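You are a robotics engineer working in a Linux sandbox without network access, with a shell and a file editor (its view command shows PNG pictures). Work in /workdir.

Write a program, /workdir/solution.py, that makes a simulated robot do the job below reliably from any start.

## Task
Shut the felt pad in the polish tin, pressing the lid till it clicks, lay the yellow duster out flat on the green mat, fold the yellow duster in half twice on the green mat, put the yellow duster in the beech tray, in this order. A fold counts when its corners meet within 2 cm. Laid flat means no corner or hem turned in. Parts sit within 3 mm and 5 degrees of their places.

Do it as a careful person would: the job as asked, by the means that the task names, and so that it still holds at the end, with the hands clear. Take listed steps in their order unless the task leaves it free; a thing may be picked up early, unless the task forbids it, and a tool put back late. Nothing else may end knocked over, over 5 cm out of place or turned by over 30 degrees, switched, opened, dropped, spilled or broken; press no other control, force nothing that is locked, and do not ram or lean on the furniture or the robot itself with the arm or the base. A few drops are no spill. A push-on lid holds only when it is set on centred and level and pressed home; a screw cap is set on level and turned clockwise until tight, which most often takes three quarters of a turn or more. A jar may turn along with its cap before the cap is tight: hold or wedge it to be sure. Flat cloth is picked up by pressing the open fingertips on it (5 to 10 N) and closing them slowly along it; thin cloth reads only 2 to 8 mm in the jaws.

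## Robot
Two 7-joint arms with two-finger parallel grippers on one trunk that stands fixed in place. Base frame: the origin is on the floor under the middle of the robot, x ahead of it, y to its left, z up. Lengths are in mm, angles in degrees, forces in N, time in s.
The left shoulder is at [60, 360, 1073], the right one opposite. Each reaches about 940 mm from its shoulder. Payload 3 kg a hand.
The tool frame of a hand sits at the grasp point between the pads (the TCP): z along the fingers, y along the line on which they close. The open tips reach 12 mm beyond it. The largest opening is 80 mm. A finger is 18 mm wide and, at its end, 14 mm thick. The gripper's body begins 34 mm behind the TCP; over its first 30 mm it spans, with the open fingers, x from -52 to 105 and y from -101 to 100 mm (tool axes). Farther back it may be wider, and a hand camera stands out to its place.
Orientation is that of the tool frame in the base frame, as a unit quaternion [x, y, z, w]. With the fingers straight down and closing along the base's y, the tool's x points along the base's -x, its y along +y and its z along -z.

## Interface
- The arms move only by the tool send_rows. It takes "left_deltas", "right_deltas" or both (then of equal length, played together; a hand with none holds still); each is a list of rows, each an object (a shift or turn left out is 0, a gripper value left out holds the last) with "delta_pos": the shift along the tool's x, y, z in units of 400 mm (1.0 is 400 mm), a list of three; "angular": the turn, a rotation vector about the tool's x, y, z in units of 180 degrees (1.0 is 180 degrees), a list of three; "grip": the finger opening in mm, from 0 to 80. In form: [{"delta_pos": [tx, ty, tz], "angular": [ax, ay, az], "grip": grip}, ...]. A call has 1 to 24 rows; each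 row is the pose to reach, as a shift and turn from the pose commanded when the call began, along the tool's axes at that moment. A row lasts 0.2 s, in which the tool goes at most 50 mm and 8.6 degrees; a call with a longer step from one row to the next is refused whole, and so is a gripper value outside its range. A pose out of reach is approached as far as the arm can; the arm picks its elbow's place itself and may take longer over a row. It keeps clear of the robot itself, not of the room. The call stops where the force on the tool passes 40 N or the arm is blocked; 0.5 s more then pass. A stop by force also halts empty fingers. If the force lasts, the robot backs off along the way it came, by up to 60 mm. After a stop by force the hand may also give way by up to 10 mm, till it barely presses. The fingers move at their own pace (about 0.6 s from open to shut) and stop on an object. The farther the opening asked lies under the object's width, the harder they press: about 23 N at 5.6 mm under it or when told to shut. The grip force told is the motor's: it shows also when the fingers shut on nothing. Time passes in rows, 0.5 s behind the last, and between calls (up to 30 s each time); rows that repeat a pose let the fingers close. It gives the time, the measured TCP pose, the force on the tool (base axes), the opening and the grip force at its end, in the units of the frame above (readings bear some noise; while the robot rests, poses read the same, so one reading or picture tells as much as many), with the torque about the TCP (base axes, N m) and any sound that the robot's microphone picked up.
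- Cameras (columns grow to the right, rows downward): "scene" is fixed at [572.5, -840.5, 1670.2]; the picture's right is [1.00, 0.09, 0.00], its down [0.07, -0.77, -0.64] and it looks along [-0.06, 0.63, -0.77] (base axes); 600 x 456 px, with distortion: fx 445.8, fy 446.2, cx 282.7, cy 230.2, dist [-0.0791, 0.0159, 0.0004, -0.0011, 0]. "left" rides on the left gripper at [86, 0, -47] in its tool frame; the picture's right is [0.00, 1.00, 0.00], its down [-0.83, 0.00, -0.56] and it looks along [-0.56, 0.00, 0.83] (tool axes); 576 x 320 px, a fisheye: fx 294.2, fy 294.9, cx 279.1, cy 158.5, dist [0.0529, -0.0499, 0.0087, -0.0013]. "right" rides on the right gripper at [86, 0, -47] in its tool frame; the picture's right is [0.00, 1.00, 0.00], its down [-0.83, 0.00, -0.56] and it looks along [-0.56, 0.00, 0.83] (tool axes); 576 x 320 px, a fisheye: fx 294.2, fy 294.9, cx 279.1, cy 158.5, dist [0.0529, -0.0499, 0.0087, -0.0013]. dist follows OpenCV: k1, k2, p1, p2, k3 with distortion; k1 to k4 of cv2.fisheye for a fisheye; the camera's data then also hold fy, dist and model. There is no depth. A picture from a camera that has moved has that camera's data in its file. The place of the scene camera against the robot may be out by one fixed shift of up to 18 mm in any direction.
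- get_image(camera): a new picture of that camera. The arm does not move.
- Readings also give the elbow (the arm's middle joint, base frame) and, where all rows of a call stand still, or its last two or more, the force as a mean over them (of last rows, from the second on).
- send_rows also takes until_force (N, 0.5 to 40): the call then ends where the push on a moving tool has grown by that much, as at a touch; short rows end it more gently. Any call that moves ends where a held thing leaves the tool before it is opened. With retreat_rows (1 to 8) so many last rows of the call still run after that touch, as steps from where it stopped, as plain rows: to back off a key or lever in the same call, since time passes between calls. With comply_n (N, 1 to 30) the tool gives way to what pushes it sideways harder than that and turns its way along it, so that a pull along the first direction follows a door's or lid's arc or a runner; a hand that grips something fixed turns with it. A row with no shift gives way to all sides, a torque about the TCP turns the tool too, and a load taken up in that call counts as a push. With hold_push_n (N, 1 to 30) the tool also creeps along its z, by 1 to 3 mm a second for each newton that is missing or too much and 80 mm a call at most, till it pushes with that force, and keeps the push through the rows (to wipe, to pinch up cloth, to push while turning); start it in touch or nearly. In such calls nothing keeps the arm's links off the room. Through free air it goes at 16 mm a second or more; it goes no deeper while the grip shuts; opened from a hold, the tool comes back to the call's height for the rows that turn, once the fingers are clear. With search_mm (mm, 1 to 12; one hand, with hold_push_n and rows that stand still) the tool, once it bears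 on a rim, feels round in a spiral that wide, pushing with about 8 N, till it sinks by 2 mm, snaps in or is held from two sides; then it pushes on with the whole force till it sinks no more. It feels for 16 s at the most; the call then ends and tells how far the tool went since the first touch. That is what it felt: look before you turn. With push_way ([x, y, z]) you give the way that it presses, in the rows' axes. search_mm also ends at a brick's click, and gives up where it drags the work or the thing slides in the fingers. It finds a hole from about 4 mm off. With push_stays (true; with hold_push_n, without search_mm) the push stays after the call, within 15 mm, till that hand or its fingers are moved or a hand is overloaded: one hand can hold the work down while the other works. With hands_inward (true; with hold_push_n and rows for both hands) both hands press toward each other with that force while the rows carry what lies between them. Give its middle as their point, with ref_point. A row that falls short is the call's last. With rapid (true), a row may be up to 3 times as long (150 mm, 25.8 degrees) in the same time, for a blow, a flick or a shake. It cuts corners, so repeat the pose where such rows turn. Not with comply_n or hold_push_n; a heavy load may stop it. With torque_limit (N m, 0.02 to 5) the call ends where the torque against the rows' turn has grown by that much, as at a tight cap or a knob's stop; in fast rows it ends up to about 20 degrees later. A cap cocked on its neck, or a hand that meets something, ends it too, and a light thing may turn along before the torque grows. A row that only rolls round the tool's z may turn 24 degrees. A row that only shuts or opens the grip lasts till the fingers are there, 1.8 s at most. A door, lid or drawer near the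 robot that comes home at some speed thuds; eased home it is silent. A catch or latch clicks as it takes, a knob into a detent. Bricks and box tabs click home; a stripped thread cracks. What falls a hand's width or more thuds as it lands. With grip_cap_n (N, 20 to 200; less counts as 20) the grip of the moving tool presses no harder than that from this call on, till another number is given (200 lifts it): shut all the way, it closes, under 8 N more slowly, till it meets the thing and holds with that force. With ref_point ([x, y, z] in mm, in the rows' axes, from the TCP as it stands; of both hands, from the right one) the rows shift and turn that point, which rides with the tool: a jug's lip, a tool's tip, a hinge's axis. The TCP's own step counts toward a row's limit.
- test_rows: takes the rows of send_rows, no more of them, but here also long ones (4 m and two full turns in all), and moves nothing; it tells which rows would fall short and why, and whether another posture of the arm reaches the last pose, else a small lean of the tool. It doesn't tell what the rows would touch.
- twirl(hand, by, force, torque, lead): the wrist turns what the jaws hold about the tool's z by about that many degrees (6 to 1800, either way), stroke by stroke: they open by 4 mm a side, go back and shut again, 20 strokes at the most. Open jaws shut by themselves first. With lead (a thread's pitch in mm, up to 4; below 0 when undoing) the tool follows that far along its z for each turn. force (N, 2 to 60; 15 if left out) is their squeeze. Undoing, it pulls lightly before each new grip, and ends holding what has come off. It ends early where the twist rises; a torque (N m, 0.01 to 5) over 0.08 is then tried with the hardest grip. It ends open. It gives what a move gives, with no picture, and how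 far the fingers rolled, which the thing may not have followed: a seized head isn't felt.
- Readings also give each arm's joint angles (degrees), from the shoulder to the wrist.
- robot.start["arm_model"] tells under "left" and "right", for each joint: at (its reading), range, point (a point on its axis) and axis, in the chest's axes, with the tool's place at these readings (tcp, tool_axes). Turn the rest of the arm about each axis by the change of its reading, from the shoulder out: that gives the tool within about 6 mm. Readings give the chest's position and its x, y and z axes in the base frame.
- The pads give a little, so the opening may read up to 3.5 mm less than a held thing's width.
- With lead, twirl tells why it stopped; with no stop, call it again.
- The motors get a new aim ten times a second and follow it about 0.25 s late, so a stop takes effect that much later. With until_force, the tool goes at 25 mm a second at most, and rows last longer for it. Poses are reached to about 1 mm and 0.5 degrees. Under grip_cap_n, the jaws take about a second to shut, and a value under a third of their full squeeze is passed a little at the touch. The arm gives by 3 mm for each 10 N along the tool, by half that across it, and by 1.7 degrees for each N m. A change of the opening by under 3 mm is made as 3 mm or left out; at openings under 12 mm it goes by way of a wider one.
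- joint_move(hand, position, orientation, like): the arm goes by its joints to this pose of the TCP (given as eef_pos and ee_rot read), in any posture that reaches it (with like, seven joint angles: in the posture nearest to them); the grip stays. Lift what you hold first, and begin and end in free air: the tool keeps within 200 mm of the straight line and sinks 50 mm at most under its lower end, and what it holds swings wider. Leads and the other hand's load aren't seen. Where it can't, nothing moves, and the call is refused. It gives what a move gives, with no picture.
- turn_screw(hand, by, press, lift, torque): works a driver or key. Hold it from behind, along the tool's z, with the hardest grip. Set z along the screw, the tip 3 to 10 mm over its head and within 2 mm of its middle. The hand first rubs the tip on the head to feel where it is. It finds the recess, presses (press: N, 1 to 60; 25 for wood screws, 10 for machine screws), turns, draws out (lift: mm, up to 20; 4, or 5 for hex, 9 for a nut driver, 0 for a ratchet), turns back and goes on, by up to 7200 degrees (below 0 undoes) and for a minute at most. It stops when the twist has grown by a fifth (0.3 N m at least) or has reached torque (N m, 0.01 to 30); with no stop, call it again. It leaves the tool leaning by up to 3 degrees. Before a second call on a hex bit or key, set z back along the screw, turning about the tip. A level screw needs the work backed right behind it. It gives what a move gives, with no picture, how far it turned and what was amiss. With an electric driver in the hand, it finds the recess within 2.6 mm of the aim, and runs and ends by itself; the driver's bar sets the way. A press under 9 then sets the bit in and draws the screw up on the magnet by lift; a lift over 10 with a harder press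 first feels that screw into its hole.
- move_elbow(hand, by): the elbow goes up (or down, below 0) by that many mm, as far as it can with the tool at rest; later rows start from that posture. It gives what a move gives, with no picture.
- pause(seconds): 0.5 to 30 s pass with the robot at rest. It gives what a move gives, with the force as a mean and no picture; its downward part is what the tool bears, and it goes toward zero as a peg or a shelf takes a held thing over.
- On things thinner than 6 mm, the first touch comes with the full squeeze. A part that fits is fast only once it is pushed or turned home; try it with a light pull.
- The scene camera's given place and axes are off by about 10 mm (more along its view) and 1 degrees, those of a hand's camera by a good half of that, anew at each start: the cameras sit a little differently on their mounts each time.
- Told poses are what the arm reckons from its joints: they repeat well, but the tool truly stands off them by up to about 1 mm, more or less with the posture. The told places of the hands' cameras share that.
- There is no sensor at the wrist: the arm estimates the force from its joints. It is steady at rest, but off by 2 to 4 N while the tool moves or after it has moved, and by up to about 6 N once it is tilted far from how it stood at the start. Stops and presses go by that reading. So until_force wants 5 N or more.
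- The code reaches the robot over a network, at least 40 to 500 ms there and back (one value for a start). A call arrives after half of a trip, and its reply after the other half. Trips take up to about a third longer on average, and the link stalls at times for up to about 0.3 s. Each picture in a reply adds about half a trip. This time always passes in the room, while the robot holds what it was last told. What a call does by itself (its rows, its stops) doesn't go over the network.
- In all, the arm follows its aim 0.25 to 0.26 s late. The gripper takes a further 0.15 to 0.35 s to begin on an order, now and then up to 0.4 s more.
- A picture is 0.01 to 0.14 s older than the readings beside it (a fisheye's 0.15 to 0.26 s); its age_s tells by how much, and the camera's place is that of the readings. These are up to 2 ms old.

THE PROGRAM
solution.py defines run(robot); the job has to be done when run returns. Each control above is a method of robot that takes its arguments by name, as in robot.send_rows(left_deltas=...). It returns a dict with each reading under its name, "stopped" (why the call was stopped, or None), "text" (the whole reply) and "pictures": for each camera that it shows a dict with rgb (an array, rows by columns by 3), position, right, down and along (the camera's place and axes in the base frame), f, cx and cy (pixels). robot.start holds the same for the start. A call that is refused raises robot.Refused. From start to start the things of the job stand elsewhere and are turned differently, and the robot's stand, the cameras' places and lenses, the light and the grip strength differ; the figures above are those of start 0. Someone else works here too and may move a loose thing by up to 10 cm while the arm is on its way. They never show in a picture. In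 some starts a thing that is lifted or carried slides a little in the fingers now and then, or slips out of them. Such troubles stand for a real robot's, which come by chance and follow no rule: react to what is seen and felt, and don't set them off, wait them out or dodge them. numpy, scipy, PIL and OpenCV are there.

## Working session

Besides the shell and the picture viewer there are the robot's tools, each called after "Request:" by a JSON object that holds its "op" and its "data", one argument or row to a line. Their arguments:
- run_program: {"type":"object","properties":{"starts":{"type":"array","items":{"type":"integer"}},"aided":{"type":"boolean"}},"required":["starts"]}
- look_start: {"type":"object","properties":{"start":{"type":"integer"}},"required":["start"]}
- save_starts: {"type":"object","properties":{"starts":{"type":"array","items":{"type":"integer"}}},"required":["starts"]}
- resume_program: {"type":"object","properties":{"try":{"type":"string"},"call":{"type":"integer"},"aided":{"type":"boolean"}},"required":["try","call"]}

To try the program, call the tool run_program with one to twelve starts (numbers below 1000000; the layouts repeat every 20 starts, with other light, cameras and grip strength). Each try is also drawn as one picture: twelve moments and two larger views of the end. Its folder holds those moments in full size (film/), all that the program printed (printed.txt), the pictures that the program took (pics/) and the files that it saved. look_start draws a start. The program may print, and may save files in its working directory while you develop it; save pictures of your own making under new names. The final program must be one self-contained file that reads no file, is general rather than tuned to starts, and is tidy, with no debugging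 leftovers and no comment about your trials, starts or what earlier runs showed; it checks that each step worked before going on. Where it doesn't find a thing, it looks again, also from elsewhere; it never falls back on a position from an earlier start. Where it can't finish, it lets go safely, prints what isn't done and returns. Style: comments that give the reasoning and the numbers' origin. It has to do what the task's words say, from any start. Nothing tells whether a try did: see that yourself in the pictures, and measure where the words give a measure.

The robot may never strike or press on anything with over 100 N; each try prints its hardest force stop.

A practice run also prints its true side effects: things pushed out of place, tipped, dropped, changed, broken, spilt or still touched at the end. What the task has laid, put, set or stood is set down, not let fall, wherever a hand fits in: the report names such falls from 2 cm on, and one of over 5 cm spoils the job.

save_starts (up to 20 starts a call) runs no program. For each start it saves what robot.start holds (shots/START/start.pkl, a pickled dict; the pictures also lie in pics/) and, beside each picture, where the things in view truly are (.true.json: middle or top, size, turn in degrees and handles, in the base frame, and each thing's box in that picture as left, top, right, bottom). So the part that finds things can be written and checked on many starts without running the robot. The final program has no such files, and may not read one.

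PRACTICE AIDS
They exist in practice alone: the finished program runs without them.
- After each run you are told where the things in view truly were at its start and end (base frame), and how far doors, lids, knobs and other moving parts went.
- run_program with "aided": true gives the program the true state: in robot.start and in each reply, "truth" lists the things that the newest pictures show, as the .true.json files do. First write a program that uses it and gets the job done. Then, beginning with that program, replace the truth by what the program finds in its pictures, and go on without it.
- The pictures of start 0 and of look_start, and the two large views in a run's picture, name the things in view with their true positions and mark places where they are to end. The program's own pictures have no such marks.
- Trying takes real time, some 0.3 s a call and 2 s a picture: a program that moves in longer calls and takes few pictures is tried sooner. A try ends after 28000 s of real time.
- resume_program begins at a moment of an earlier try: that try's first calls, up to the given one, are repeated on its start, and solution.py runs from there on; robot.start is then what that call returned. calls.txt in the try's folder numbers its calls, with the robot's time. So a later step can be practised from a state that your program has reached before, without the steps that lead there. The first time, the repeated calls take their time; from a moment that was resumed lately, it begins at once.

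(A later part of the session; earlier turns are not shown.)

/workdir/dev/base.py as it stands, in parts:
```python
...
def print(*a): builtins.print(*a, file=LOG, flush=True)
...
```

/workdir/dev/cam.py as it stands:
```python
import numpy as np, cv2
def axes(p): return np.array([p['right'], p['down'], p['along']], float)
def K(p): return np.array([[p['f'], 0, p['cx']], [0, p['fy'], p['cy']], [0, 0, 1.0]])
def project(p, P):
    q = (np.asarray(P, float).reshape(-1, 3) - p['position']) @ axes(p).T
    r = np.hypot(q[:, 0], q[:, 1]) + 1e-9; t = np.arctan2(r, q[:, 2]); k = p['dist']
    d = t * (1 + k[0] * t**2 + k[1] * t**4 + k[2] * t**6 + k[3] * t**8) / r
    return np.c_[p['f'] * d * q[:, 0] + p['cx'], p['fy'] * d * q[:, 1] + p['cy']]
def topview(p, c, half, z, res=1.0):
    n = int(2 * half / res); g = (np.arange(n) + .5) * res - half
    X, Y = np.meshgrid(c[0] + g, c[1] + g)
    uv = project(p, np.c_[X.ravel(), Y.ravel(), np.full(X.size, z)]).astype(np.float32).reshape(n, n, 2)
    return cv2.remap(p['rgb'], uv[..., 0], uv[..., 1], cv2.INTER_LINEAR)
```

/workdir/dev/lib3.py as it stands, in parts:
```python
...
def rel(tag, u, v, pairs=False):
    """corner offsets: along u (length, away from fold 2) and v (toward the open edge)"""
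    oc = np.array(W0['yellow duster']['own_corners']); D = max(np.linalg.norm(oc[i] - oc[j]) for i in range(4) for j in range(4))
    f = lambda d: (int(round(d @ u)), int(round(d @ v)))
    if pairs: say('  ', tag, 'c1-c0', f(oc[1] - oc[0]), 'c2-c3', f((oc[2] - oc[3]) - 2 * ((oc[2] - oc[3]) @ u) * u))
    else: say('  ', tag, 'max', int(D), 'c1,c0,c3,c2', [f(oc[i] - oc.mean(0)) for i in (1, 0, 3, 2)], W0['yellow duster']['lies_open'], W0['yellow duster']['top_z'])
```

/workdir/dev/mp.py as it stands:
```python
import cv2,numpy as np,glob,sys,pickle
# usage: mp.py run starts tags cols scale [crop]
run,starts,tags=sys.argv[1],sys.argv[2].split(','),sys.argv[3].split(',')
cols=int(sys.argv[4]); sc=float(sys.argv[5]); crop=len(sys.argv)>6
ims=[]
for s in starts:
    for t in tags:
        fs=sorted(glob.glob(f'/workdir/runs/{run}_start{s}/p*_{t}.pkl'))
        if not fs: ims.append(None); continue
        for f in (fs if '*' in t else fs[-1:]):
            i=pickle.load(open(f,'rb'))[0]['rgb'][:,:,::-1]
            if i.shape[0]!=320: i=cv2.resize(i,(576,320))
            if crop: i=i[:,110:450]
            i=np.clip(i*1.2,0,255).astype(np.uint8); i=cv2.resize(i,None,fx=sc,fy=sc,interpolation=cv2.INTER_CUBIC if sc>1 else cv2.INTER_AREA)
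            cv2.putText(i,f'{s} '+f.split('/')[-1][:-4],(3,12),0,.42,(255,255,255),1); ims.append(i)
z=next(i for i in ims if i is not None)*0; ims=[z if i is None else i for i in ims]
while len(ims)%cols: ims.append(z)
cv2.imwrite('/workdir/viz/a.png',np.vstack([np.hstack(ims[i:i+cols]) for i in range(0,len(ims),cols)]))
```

View /workdir/viz/a.png

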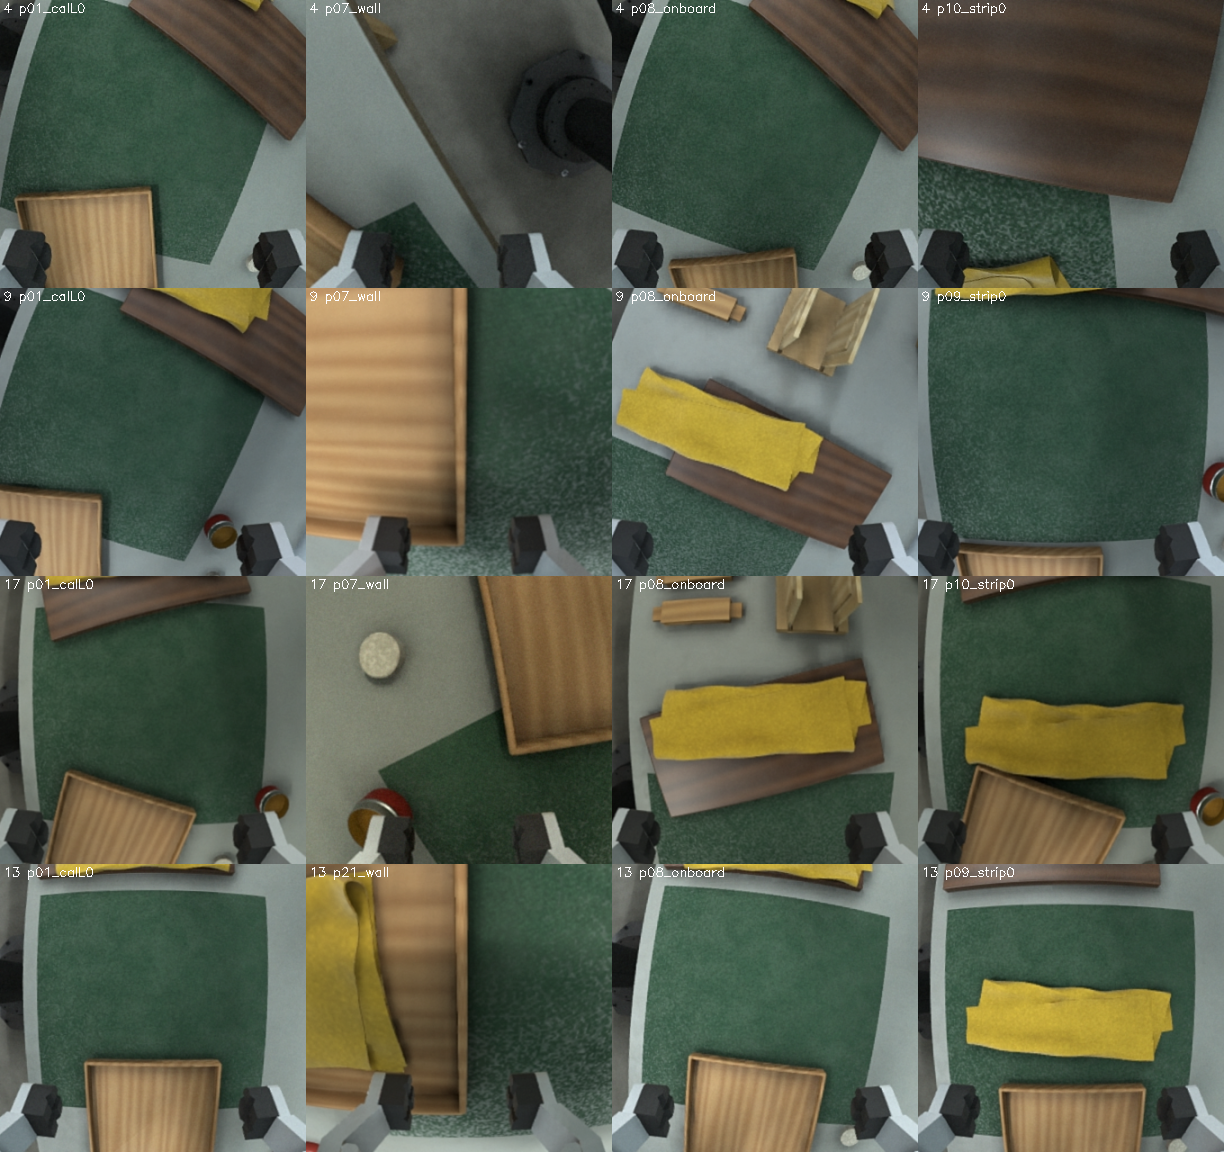

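```bash
cd /workdir; sed -n 18,40p runs/022_start9/calls.txt | cut -c1-220; ls runs/022_start9/film; grep -n "STOPPED\|press\|glide\|retouch" runs/010_start9/log.txt runs/010_start4/log.txt runs/010_start2/log.txt runs/010_start3/log.txt | cut -c1-190 | grep -B1 -A1 STOPPED | head -30; python - <<'E'
import cv2,glob,numpy as np
fs=sorted(glob.glob('runs/022_start9/film/*'))
ims=[cv2.resize(cv2.imread(f),(480,360)) for f in fs[5:11]]
cv2.imwrite('viz/a.png',np.vstack([np.hstack(ims[:3]),np.hstack(ims[3:6])]))
E
```

```text
18 31.4 s send_rows
19 32.9 s send_rows
20 35.6 s send_rows
21 35.8 s get_image
22 37.8 s send_rows
23 39.3 s send_rows
24 41.0 s send_rows
25 42.3 s send_rows
26 43.9 s send_rows
27 46.2 s send_rows
28 49.3 s send_rows
29 50.5 s pause
30 50.7 s get_image
31 52.7 s send_rows
32 54.0 s pause
33 55.4 s send_rows
34 56.6 s pause
35 58.3 s send_rows
36 60.2 s send_rows
37 62.4 s send_rows
38 64.0 s send_rows
39 65.3 s send_rows
40 66.4 s send_rows
00_0s.png
01_13s.png
02_21s.png
03_36s.png
04_41s.png
05_53s.png
06_58s.png
07_69s.png
08_74s.png
09_87s.png
10_93s.png
11_103s.png
runs/010_start9/log.txt:88:glide t=109.7 left pos=[602.4, -156.1, 754.8] F=[-1.7, 3.1, 5.5] open=80.1 gf=0.0 real=289
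runs/010_start9/log.txt:91:STOPPED stopped in row 9 (left hand): the force on the tool passed its limit at 40 N (the readings are from after the stop); the commanded pose is now the measured
runs/010_start9/log.txt:92:press t=117.3 left pos=[592.5, -172.0, 755.8] F=[-1.0, 1.5, 4.2] open=80.1 gf=0.1 real=318
--
runs/010_start9/log.txt:94:glide t=121.9 left pos=[461.4, -124.1, 754.9] F=[1.2, -1.6, 6.6] open=79.8 gf=0.0 real=349
runs/010_start9/log.txt:100:STOPPED stopped in row 5 (left hand): the force on the tool passed its limit at 40 N (the readings are from after the stop); the commanded pose is now the measure
runs/010_start4/log.txt:51:lidpress t=53.5 right pos=[825.6, -562.2, 752.1] F=[-0.1, -0.5, 2.5] open=0.2 gf=0.1 real=113
--
runs/010_start4/log.txt:96:glide t=106.0 left pos=[578.8, -125.0, 752.6] F=[1.3, 0.0, 0.3] open=79.8 gf=0.1 real=276
runs/010_start4/log.txt:101:STOPPED stopped in row 5 (left hand): the force on the tool passed its limit at 40 N (the readings are from after the stop); the commanded pose is now the measure
runs/010_start2/log.txt:31:lidpress t=59.3 right pos=[650.7, -237.4, 784.7] F=[-7.6, -3.1, 26.4] open=57.1 gf=38.7 real=142
runs/010_start2/log.txt:60:STOPPED stopped in row 6 (right hand): the force on the tool passed its limit at 40 N (the readings are from after the stop); the commanded pose is now the measure
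runs/010_start2/log.txt:61:STOPPED stopped in row 1 (right hand): the force on the tool passed its limit at 40 N (the readings are from after the stop); the commanded pose is now the measure
runs/010_start2/log.txt:67:press offset [-10.01706455   4.96572431   0.        ]
--
runs/010_start3/log.txt:31:lidpress t=50.8 right pos=[802.4, -227.1, 781.7] F=[-8.2, 0.6, 27.8] open=57.3 gf=34.2 real=127
runs/010_start3/log.txt:60:STOPPED stopped in row 6 (right hand): the force on the tool passed its limit at 40 N (the readings are from after the stop); the commanded pose is now the measure
runs/010_start3/log.txt:65:press offset [-3.43617412  9.39109724  0.        ]
```

View /workdir/viz/a.png

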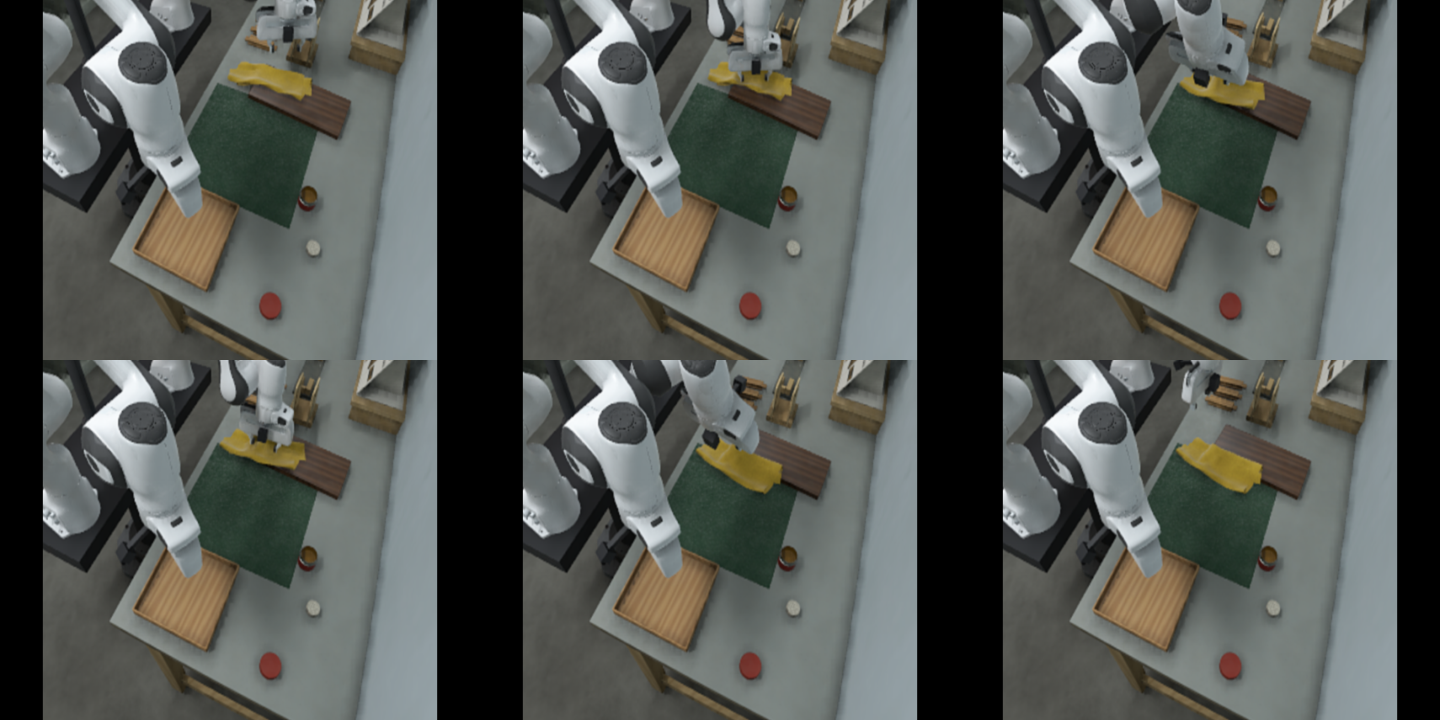

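```bash
cd /workdir; cat > dev/col.py <<'E'
import sys; sys.path.insert(0,'dev')
import numpy as np, cv2, pickle, glob, json
from cam import *
def T(truth):
    return {t['name']+('T' if 'top' in t else ''):t for t in truth}
rows={}
for f in sorted(glob.glob('runs/010_start*/p0[12]_survey*.pkl')+glob.glob('runs/022_start*/p0[25]_cal*.pkl')):
    p,tr=pickle.load(open(f,'rb')); d=T(tr); im=cv2.GaussianBlur(p['rgb'].astype(float),(0,0),1)
    if 'green matT' not in d: continue
    m=np.array(d['green matT']['top'])
    def S(P):
        uv=project(p,P); uv=uv[(uv[:,0]>3)&(uv[:,0]<572)&(uv[:,1]>3)&(uv[:,1]<235)]
        return np.median(im[uv[:,1].round().astype(int),uv[:,0].round().astype(int)],0) if len(uv) else None
    g=np.array([[x,y,0] for x in np.linspace(-1,1,5) for y in np.linspace(-1,1,5)])
    tab=S(m+[260,0,0]+g*[25,150,0])
    if tab is None: continue
    o={'table':tab,'mat':S(m+g*[150,60,0])}
    for k,n,z,r in [('tray','beech trayT',746,80),('duster','yellow duster',765,25),('lid','red tin lid',756,12),('pad','felt pad',757,8),('wax','polish tin',762,3),('board','polished walnut board',760,1)]:
        if n in d:
            c=np.array(d[n].get('centre') or d[n]['top'],float); c[2]=z
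            if k=='board': c[1]-=70
            o[k]=S(c+g*r)
    for k,v in o.items():
        if v is not None:
            w=v/tab if k!='table' else v
            rows.setdefault(k,[]).append([np.log(w[0]/w[1]),np.log(w[2]/w[1]),w[1], np.log(v[0]/v[1]),np.log(v[2]/v[1])])
np.set_printoptions(precision=2,suppress=True,linewidth=160)
for k,v in rows.items():
    v=np.array(v); print(k,len(v),'logR/G',np.percentile(v[:,0],[0,10,50,90,100]),'logB/G',np.percentile(v[:,1],[0,10,50,90,100]),'G',np.percentile(v[:,2],[0,10,50,90,100]))
E
python dev/col.py; python dev/mp.py 010 4,2,14,17 surveyL,surveyR 2 1; python -c "
import pickle
s=pickle.load(open('shots/0/start.pkl','rb')); print(s['arm_model']['left']['range'], s.keys())"
```

```text
table 17 logR/G [-0.1  -0.09 -0.05 -0.02  0.06] logB/G [-0.14 -0.13 -0.06 -0.03  0.01] G [ 54.48  77.12 109.79 127.47 131.28]
mat 17 logR/G [-0.49 -0.34 -0.29 -0.25 -0.21] logB/G [-0.26 -0.21 -0.18 -0.15 -0.11] G [0.45 0.52 0.61 0.79 1.01]
tray 16 logR/G [0.12 0.25 0.28 0.29 0.3 ] logB/G [-0.34 -0.33 -0.3  -0.27 -0.24] G [0.77 0.84 1.04 1.49 1.75]
duster 12 logR/G [0.04 0.17 0.2  0.22 0.23] logB/G [-0.97 -0.89 -0.65 -0.46 -0.44] G [1.1  1.22 1.36 1.77 2.48]
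lid 13 logR/G [0.57 0.69 0.82 0.86 0.88] logB/G [-0.12 -0.11 -0.1  -0.03 -0.01] G [0.39 0.43 0.48 0.83 0.98]
pad 13 logR/G [0.04 0.05 0.05 0.06 0.07] logB/G [-0.07 -0.06 -0.05 -0.05 -0.04] G [0.95 1.03 1.22 1.6  1.91]
board 13 logR/G [0.1  0.14 0.21 0.27 0.3 ] logB/G [-0.86 -0.17 -0.08 -0.03 -0.01] G [0.34 0.5  0.67 1.02 1.06]
wax 11 logR/G [0.31 0.33 0.35 0.38 0.39] logB/G [-1.02 -0.9  -0.76 -0.5  -0.44] G [0.44 0.48 0.59 0.7  0.73]
[[-164.0, 164.0], [-99.0, 99.0], [-164.0, 164.0], [6.0, 174.0], [-164.0, 164.0], [-33.0, 179.0], [-209.0, 119.0]] dict_keys(['stopped', 'text', 'time', 'left_eef_pos', 'left_ee_rot', 'left_contact_force', 'left_moment', 'left_opening', 'left_grasp_force', 'left_joint angles', 'left_elbow', 'right_eef_pos', 'right_ee_rot', 'right_contact_force', 'right_moment', 'right_opening', 'right_grasp_force', 'right_joint angles', 'right_elbow', 'chest position', 'chest axes', 'pictures', 'arm_model'])
```

View /workdir/viz/a.png

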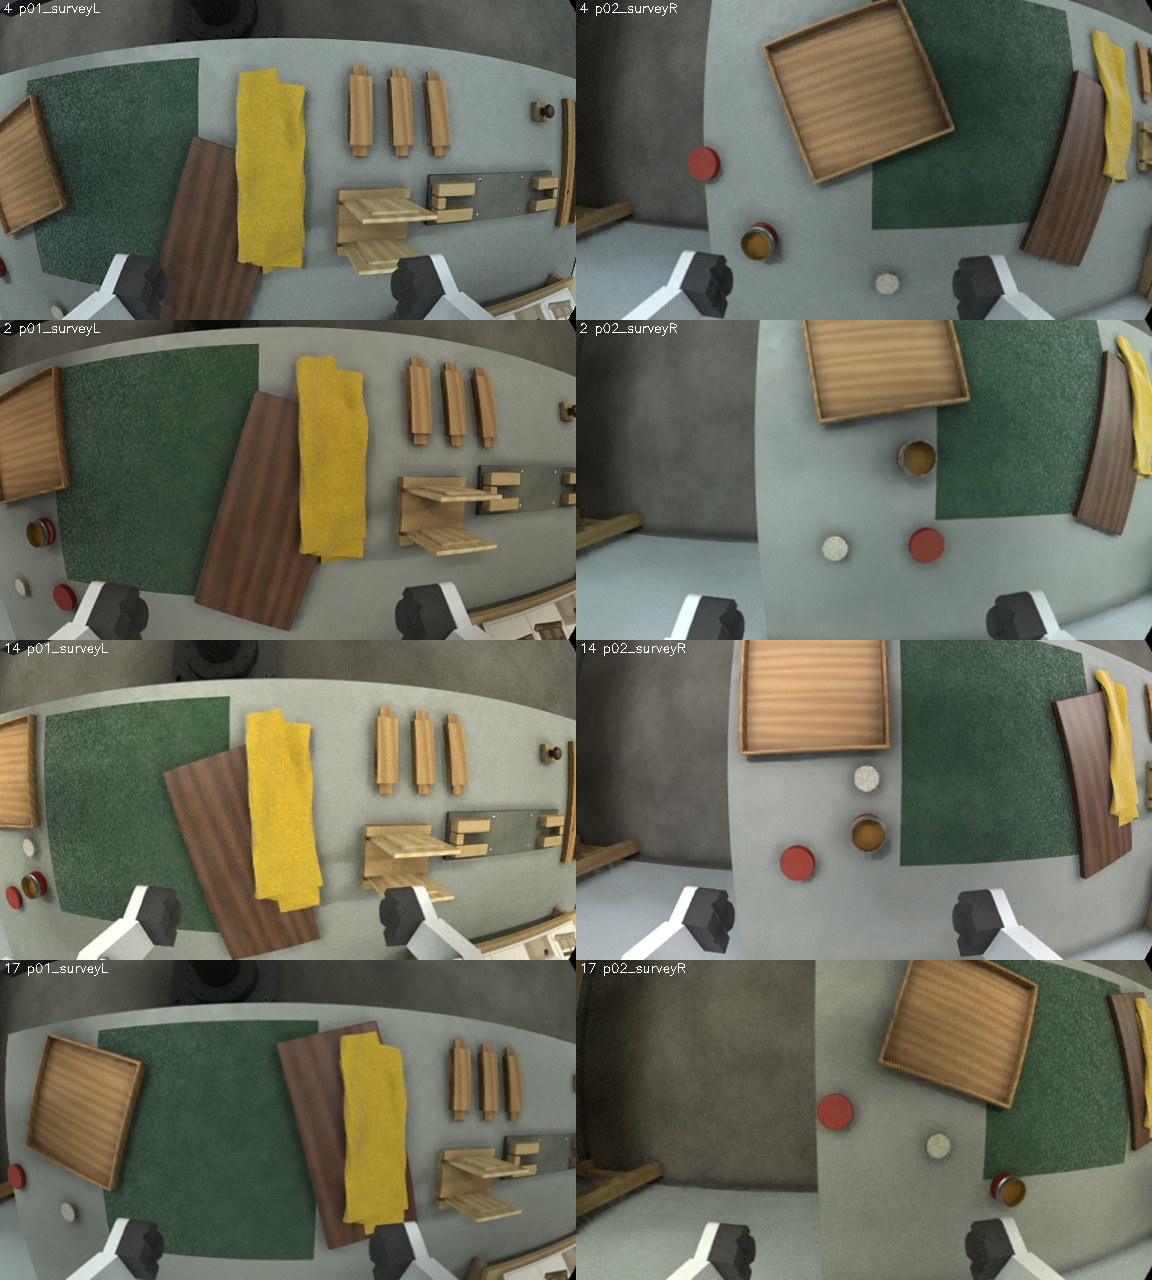

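```bash
cd /workdir; python dev/mp.py 010 2,14,0 tinA,pad,padheld,padover,padin,lid,lidheld,lidover,shut,wall 5 0.75 c; grep -h "" shots/0/pics/000_scene.true.json | python -c "
import sys,json
t=json.load(sys.stdin); t=t['things'] if isinstance(t,dict) else t
for x in t:
    if any(k in x['name'] for k in ('tin','pad','tray')): print(x)"; grep -h "^{'name': 'felt pad'" runs/010_start{2,14,0}/log.txt | cut -c1-200
```

```text
{'name': 'polish tin', 'centre': [829.0, -361.0, 760.0], 'size': [56.0, 56.0, 41.0], 'yaw': -110.0, 'tilt': 0, 'foot_top_z': [740.0, 781.0], 'box': [400, 310, 429, 340]}
{'name': 'felt pad', 'centre': [713.0, -320.0, 749.0], 'size': [40.0, 40.0, 17.0], 'yaw': -162.0, 'tilt': 0, 'foot_top_z': [740.0, 757.0], 'box': [353, 297, 370, 315]}
{'name': 'red tin lid', 'centre': [707.0, -504.0, 748.0], 'size': [59.0, 58.0, 16.0], 'yaw': 170.0, 'tilt': 0, 'foot_top_z': [740.0, 756.0], 'box': [346, 369, 374, 398]}
{'name': 'beech tray', 'top': [441.0, -396.0, 746.0], 'size': [222.0, 222.0], 'yaw': -89.0}
{'name': 'beech tray', 'centre': [441.0, -396.0, 753.0], 'size': [236.0, 236.0, 26.0], 'yaw': -89.0, 'tilt': 0, 'foot_top_z': [740.0, 766.0], 'box': [179, 275, 297, 382]}
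{'name': 'felt pad', 'centre': [648.0, -237.0, 779.0], 'size': [40.0, 40.0, 17.0], 'yaw': 129.0, 'tilt': 0, 'foot_top_z': [771.0, 788.0]}
{'name': 'felt pad', 'centre': [648.0, -237.0, 770.0], 'size': [40.0, 40.0, 17.0], 'yaw': 129.0, 'tilt': 0, 'foot_top_z': [762.0, 779.0]}
{'name': 'felt pad', 'centre': [737.0, -305.0, 782.0], 'size': [40.0, 40.0, 17.0], 'yaw': 3.0, 'tilt': 0, 'foot_top_z': [774.0, 791.0]}
{'name': 'felt pad', 'centre': [737.0, -305.0, 770.0], 'size': [40.0, 40.0, 17.0], 'yaw': 3.0, 'tilt': 0, 'foot_top_z': [762.0, 779.0]}
{'name': 'felt pad', 'centre': [828.0, -360.0, 782.0], 'size': [40.0, 40.0, 17.0], 'yaw': -162.0, 'tilt': 0, 'foot_top_z': [773.0, 790.0]}
{'name': 'felt pad', 'centre': [828.0, -360.0, 770.0], 'size': [40.0, 40.0, 17.0], 'yaw': -162.0, 'tilt': 0, 'foot_top_z': [762.0, 779.0]}
```

View /workdir/viz/a.png

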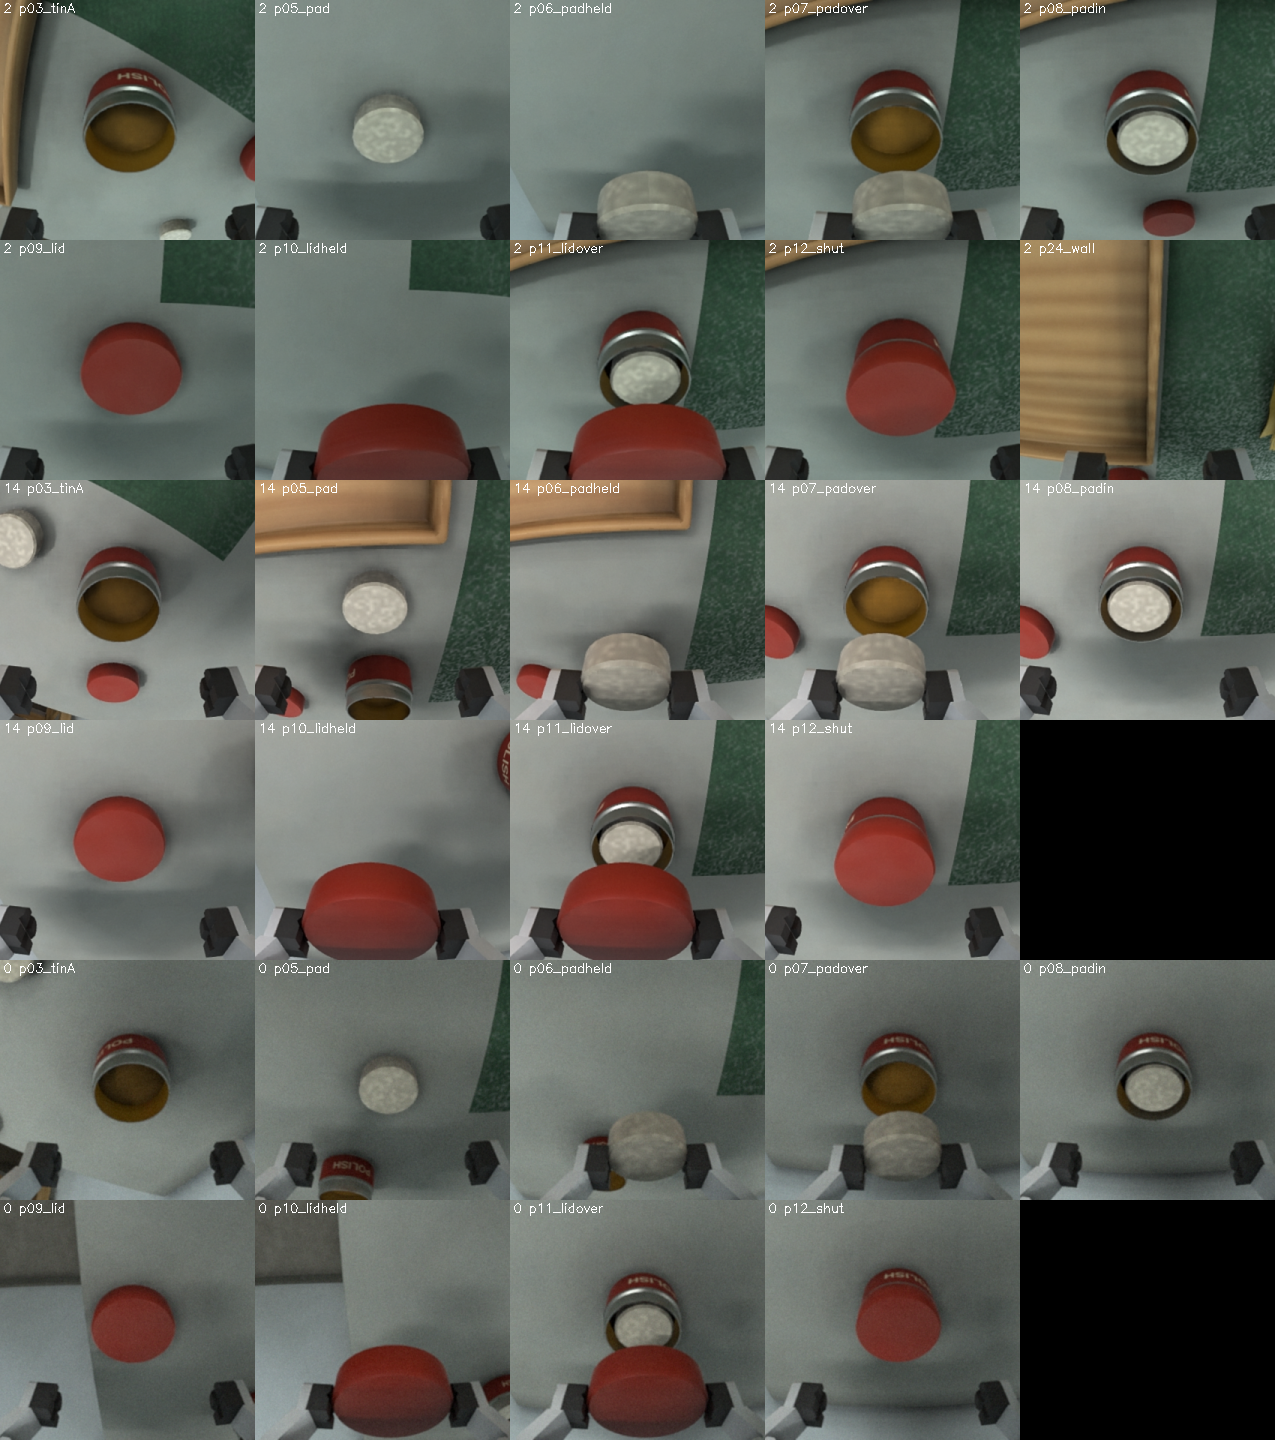

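```bash
cd /workdir; cat > dev/tv.py <<'E'
import sys; sys.path.insert(0,'dev')
import numpy as np, cv2, pickle, glob
from cam import *
run,starts,tags=sys.argv[1],sys.argv[2].split(','),sys.argv[3].split(','); half=int(sys.argv[4]); res=float(sys.argv[5])
rows=[]
for s in starts:
    ims=[]
    for t in tags:
        p,tr=pickle.load(open(sorted(glob.glob(f'runs/{run}_start{s}/p*_{t}.pkl'))[-1],'rb'))
        d=[x for x in tr if x['name']=='yellow duster'][0]; c=np.array(d['centre'])
        im=np.clip(topview(p,c,half,760 if t=='onboard' else 743,res)*1.25,0,255).astype(np.uint8)[:,:,::-1].copy()
        im=im[::-1].copy(); n=len(im)
        for i,q in enumerate(d['own_corners']):
            u=((np.array(q[:2])-c[:2]+half)/res); u=(int(u[0]),int(n-u[1])); cv2.circle(im,u,2,(0,0,255),-1); cv2.putText(im,str(i),(u[0]+4,u[1]),0,.4,(255,255,255),1)
        cv2.putText(im,s+' '+t,(3,12),0,.42,(255,255,255),1); ims.append(im)
    rows.append(np.hstack(ims))
cv2.imwrite('viz/a.png',np.vstack(rows))
E
python dev/tv.py 022 1,2,16 onboard,strip0,strip1,flat0,flat 220 1.5
```

```text
(no output)
```

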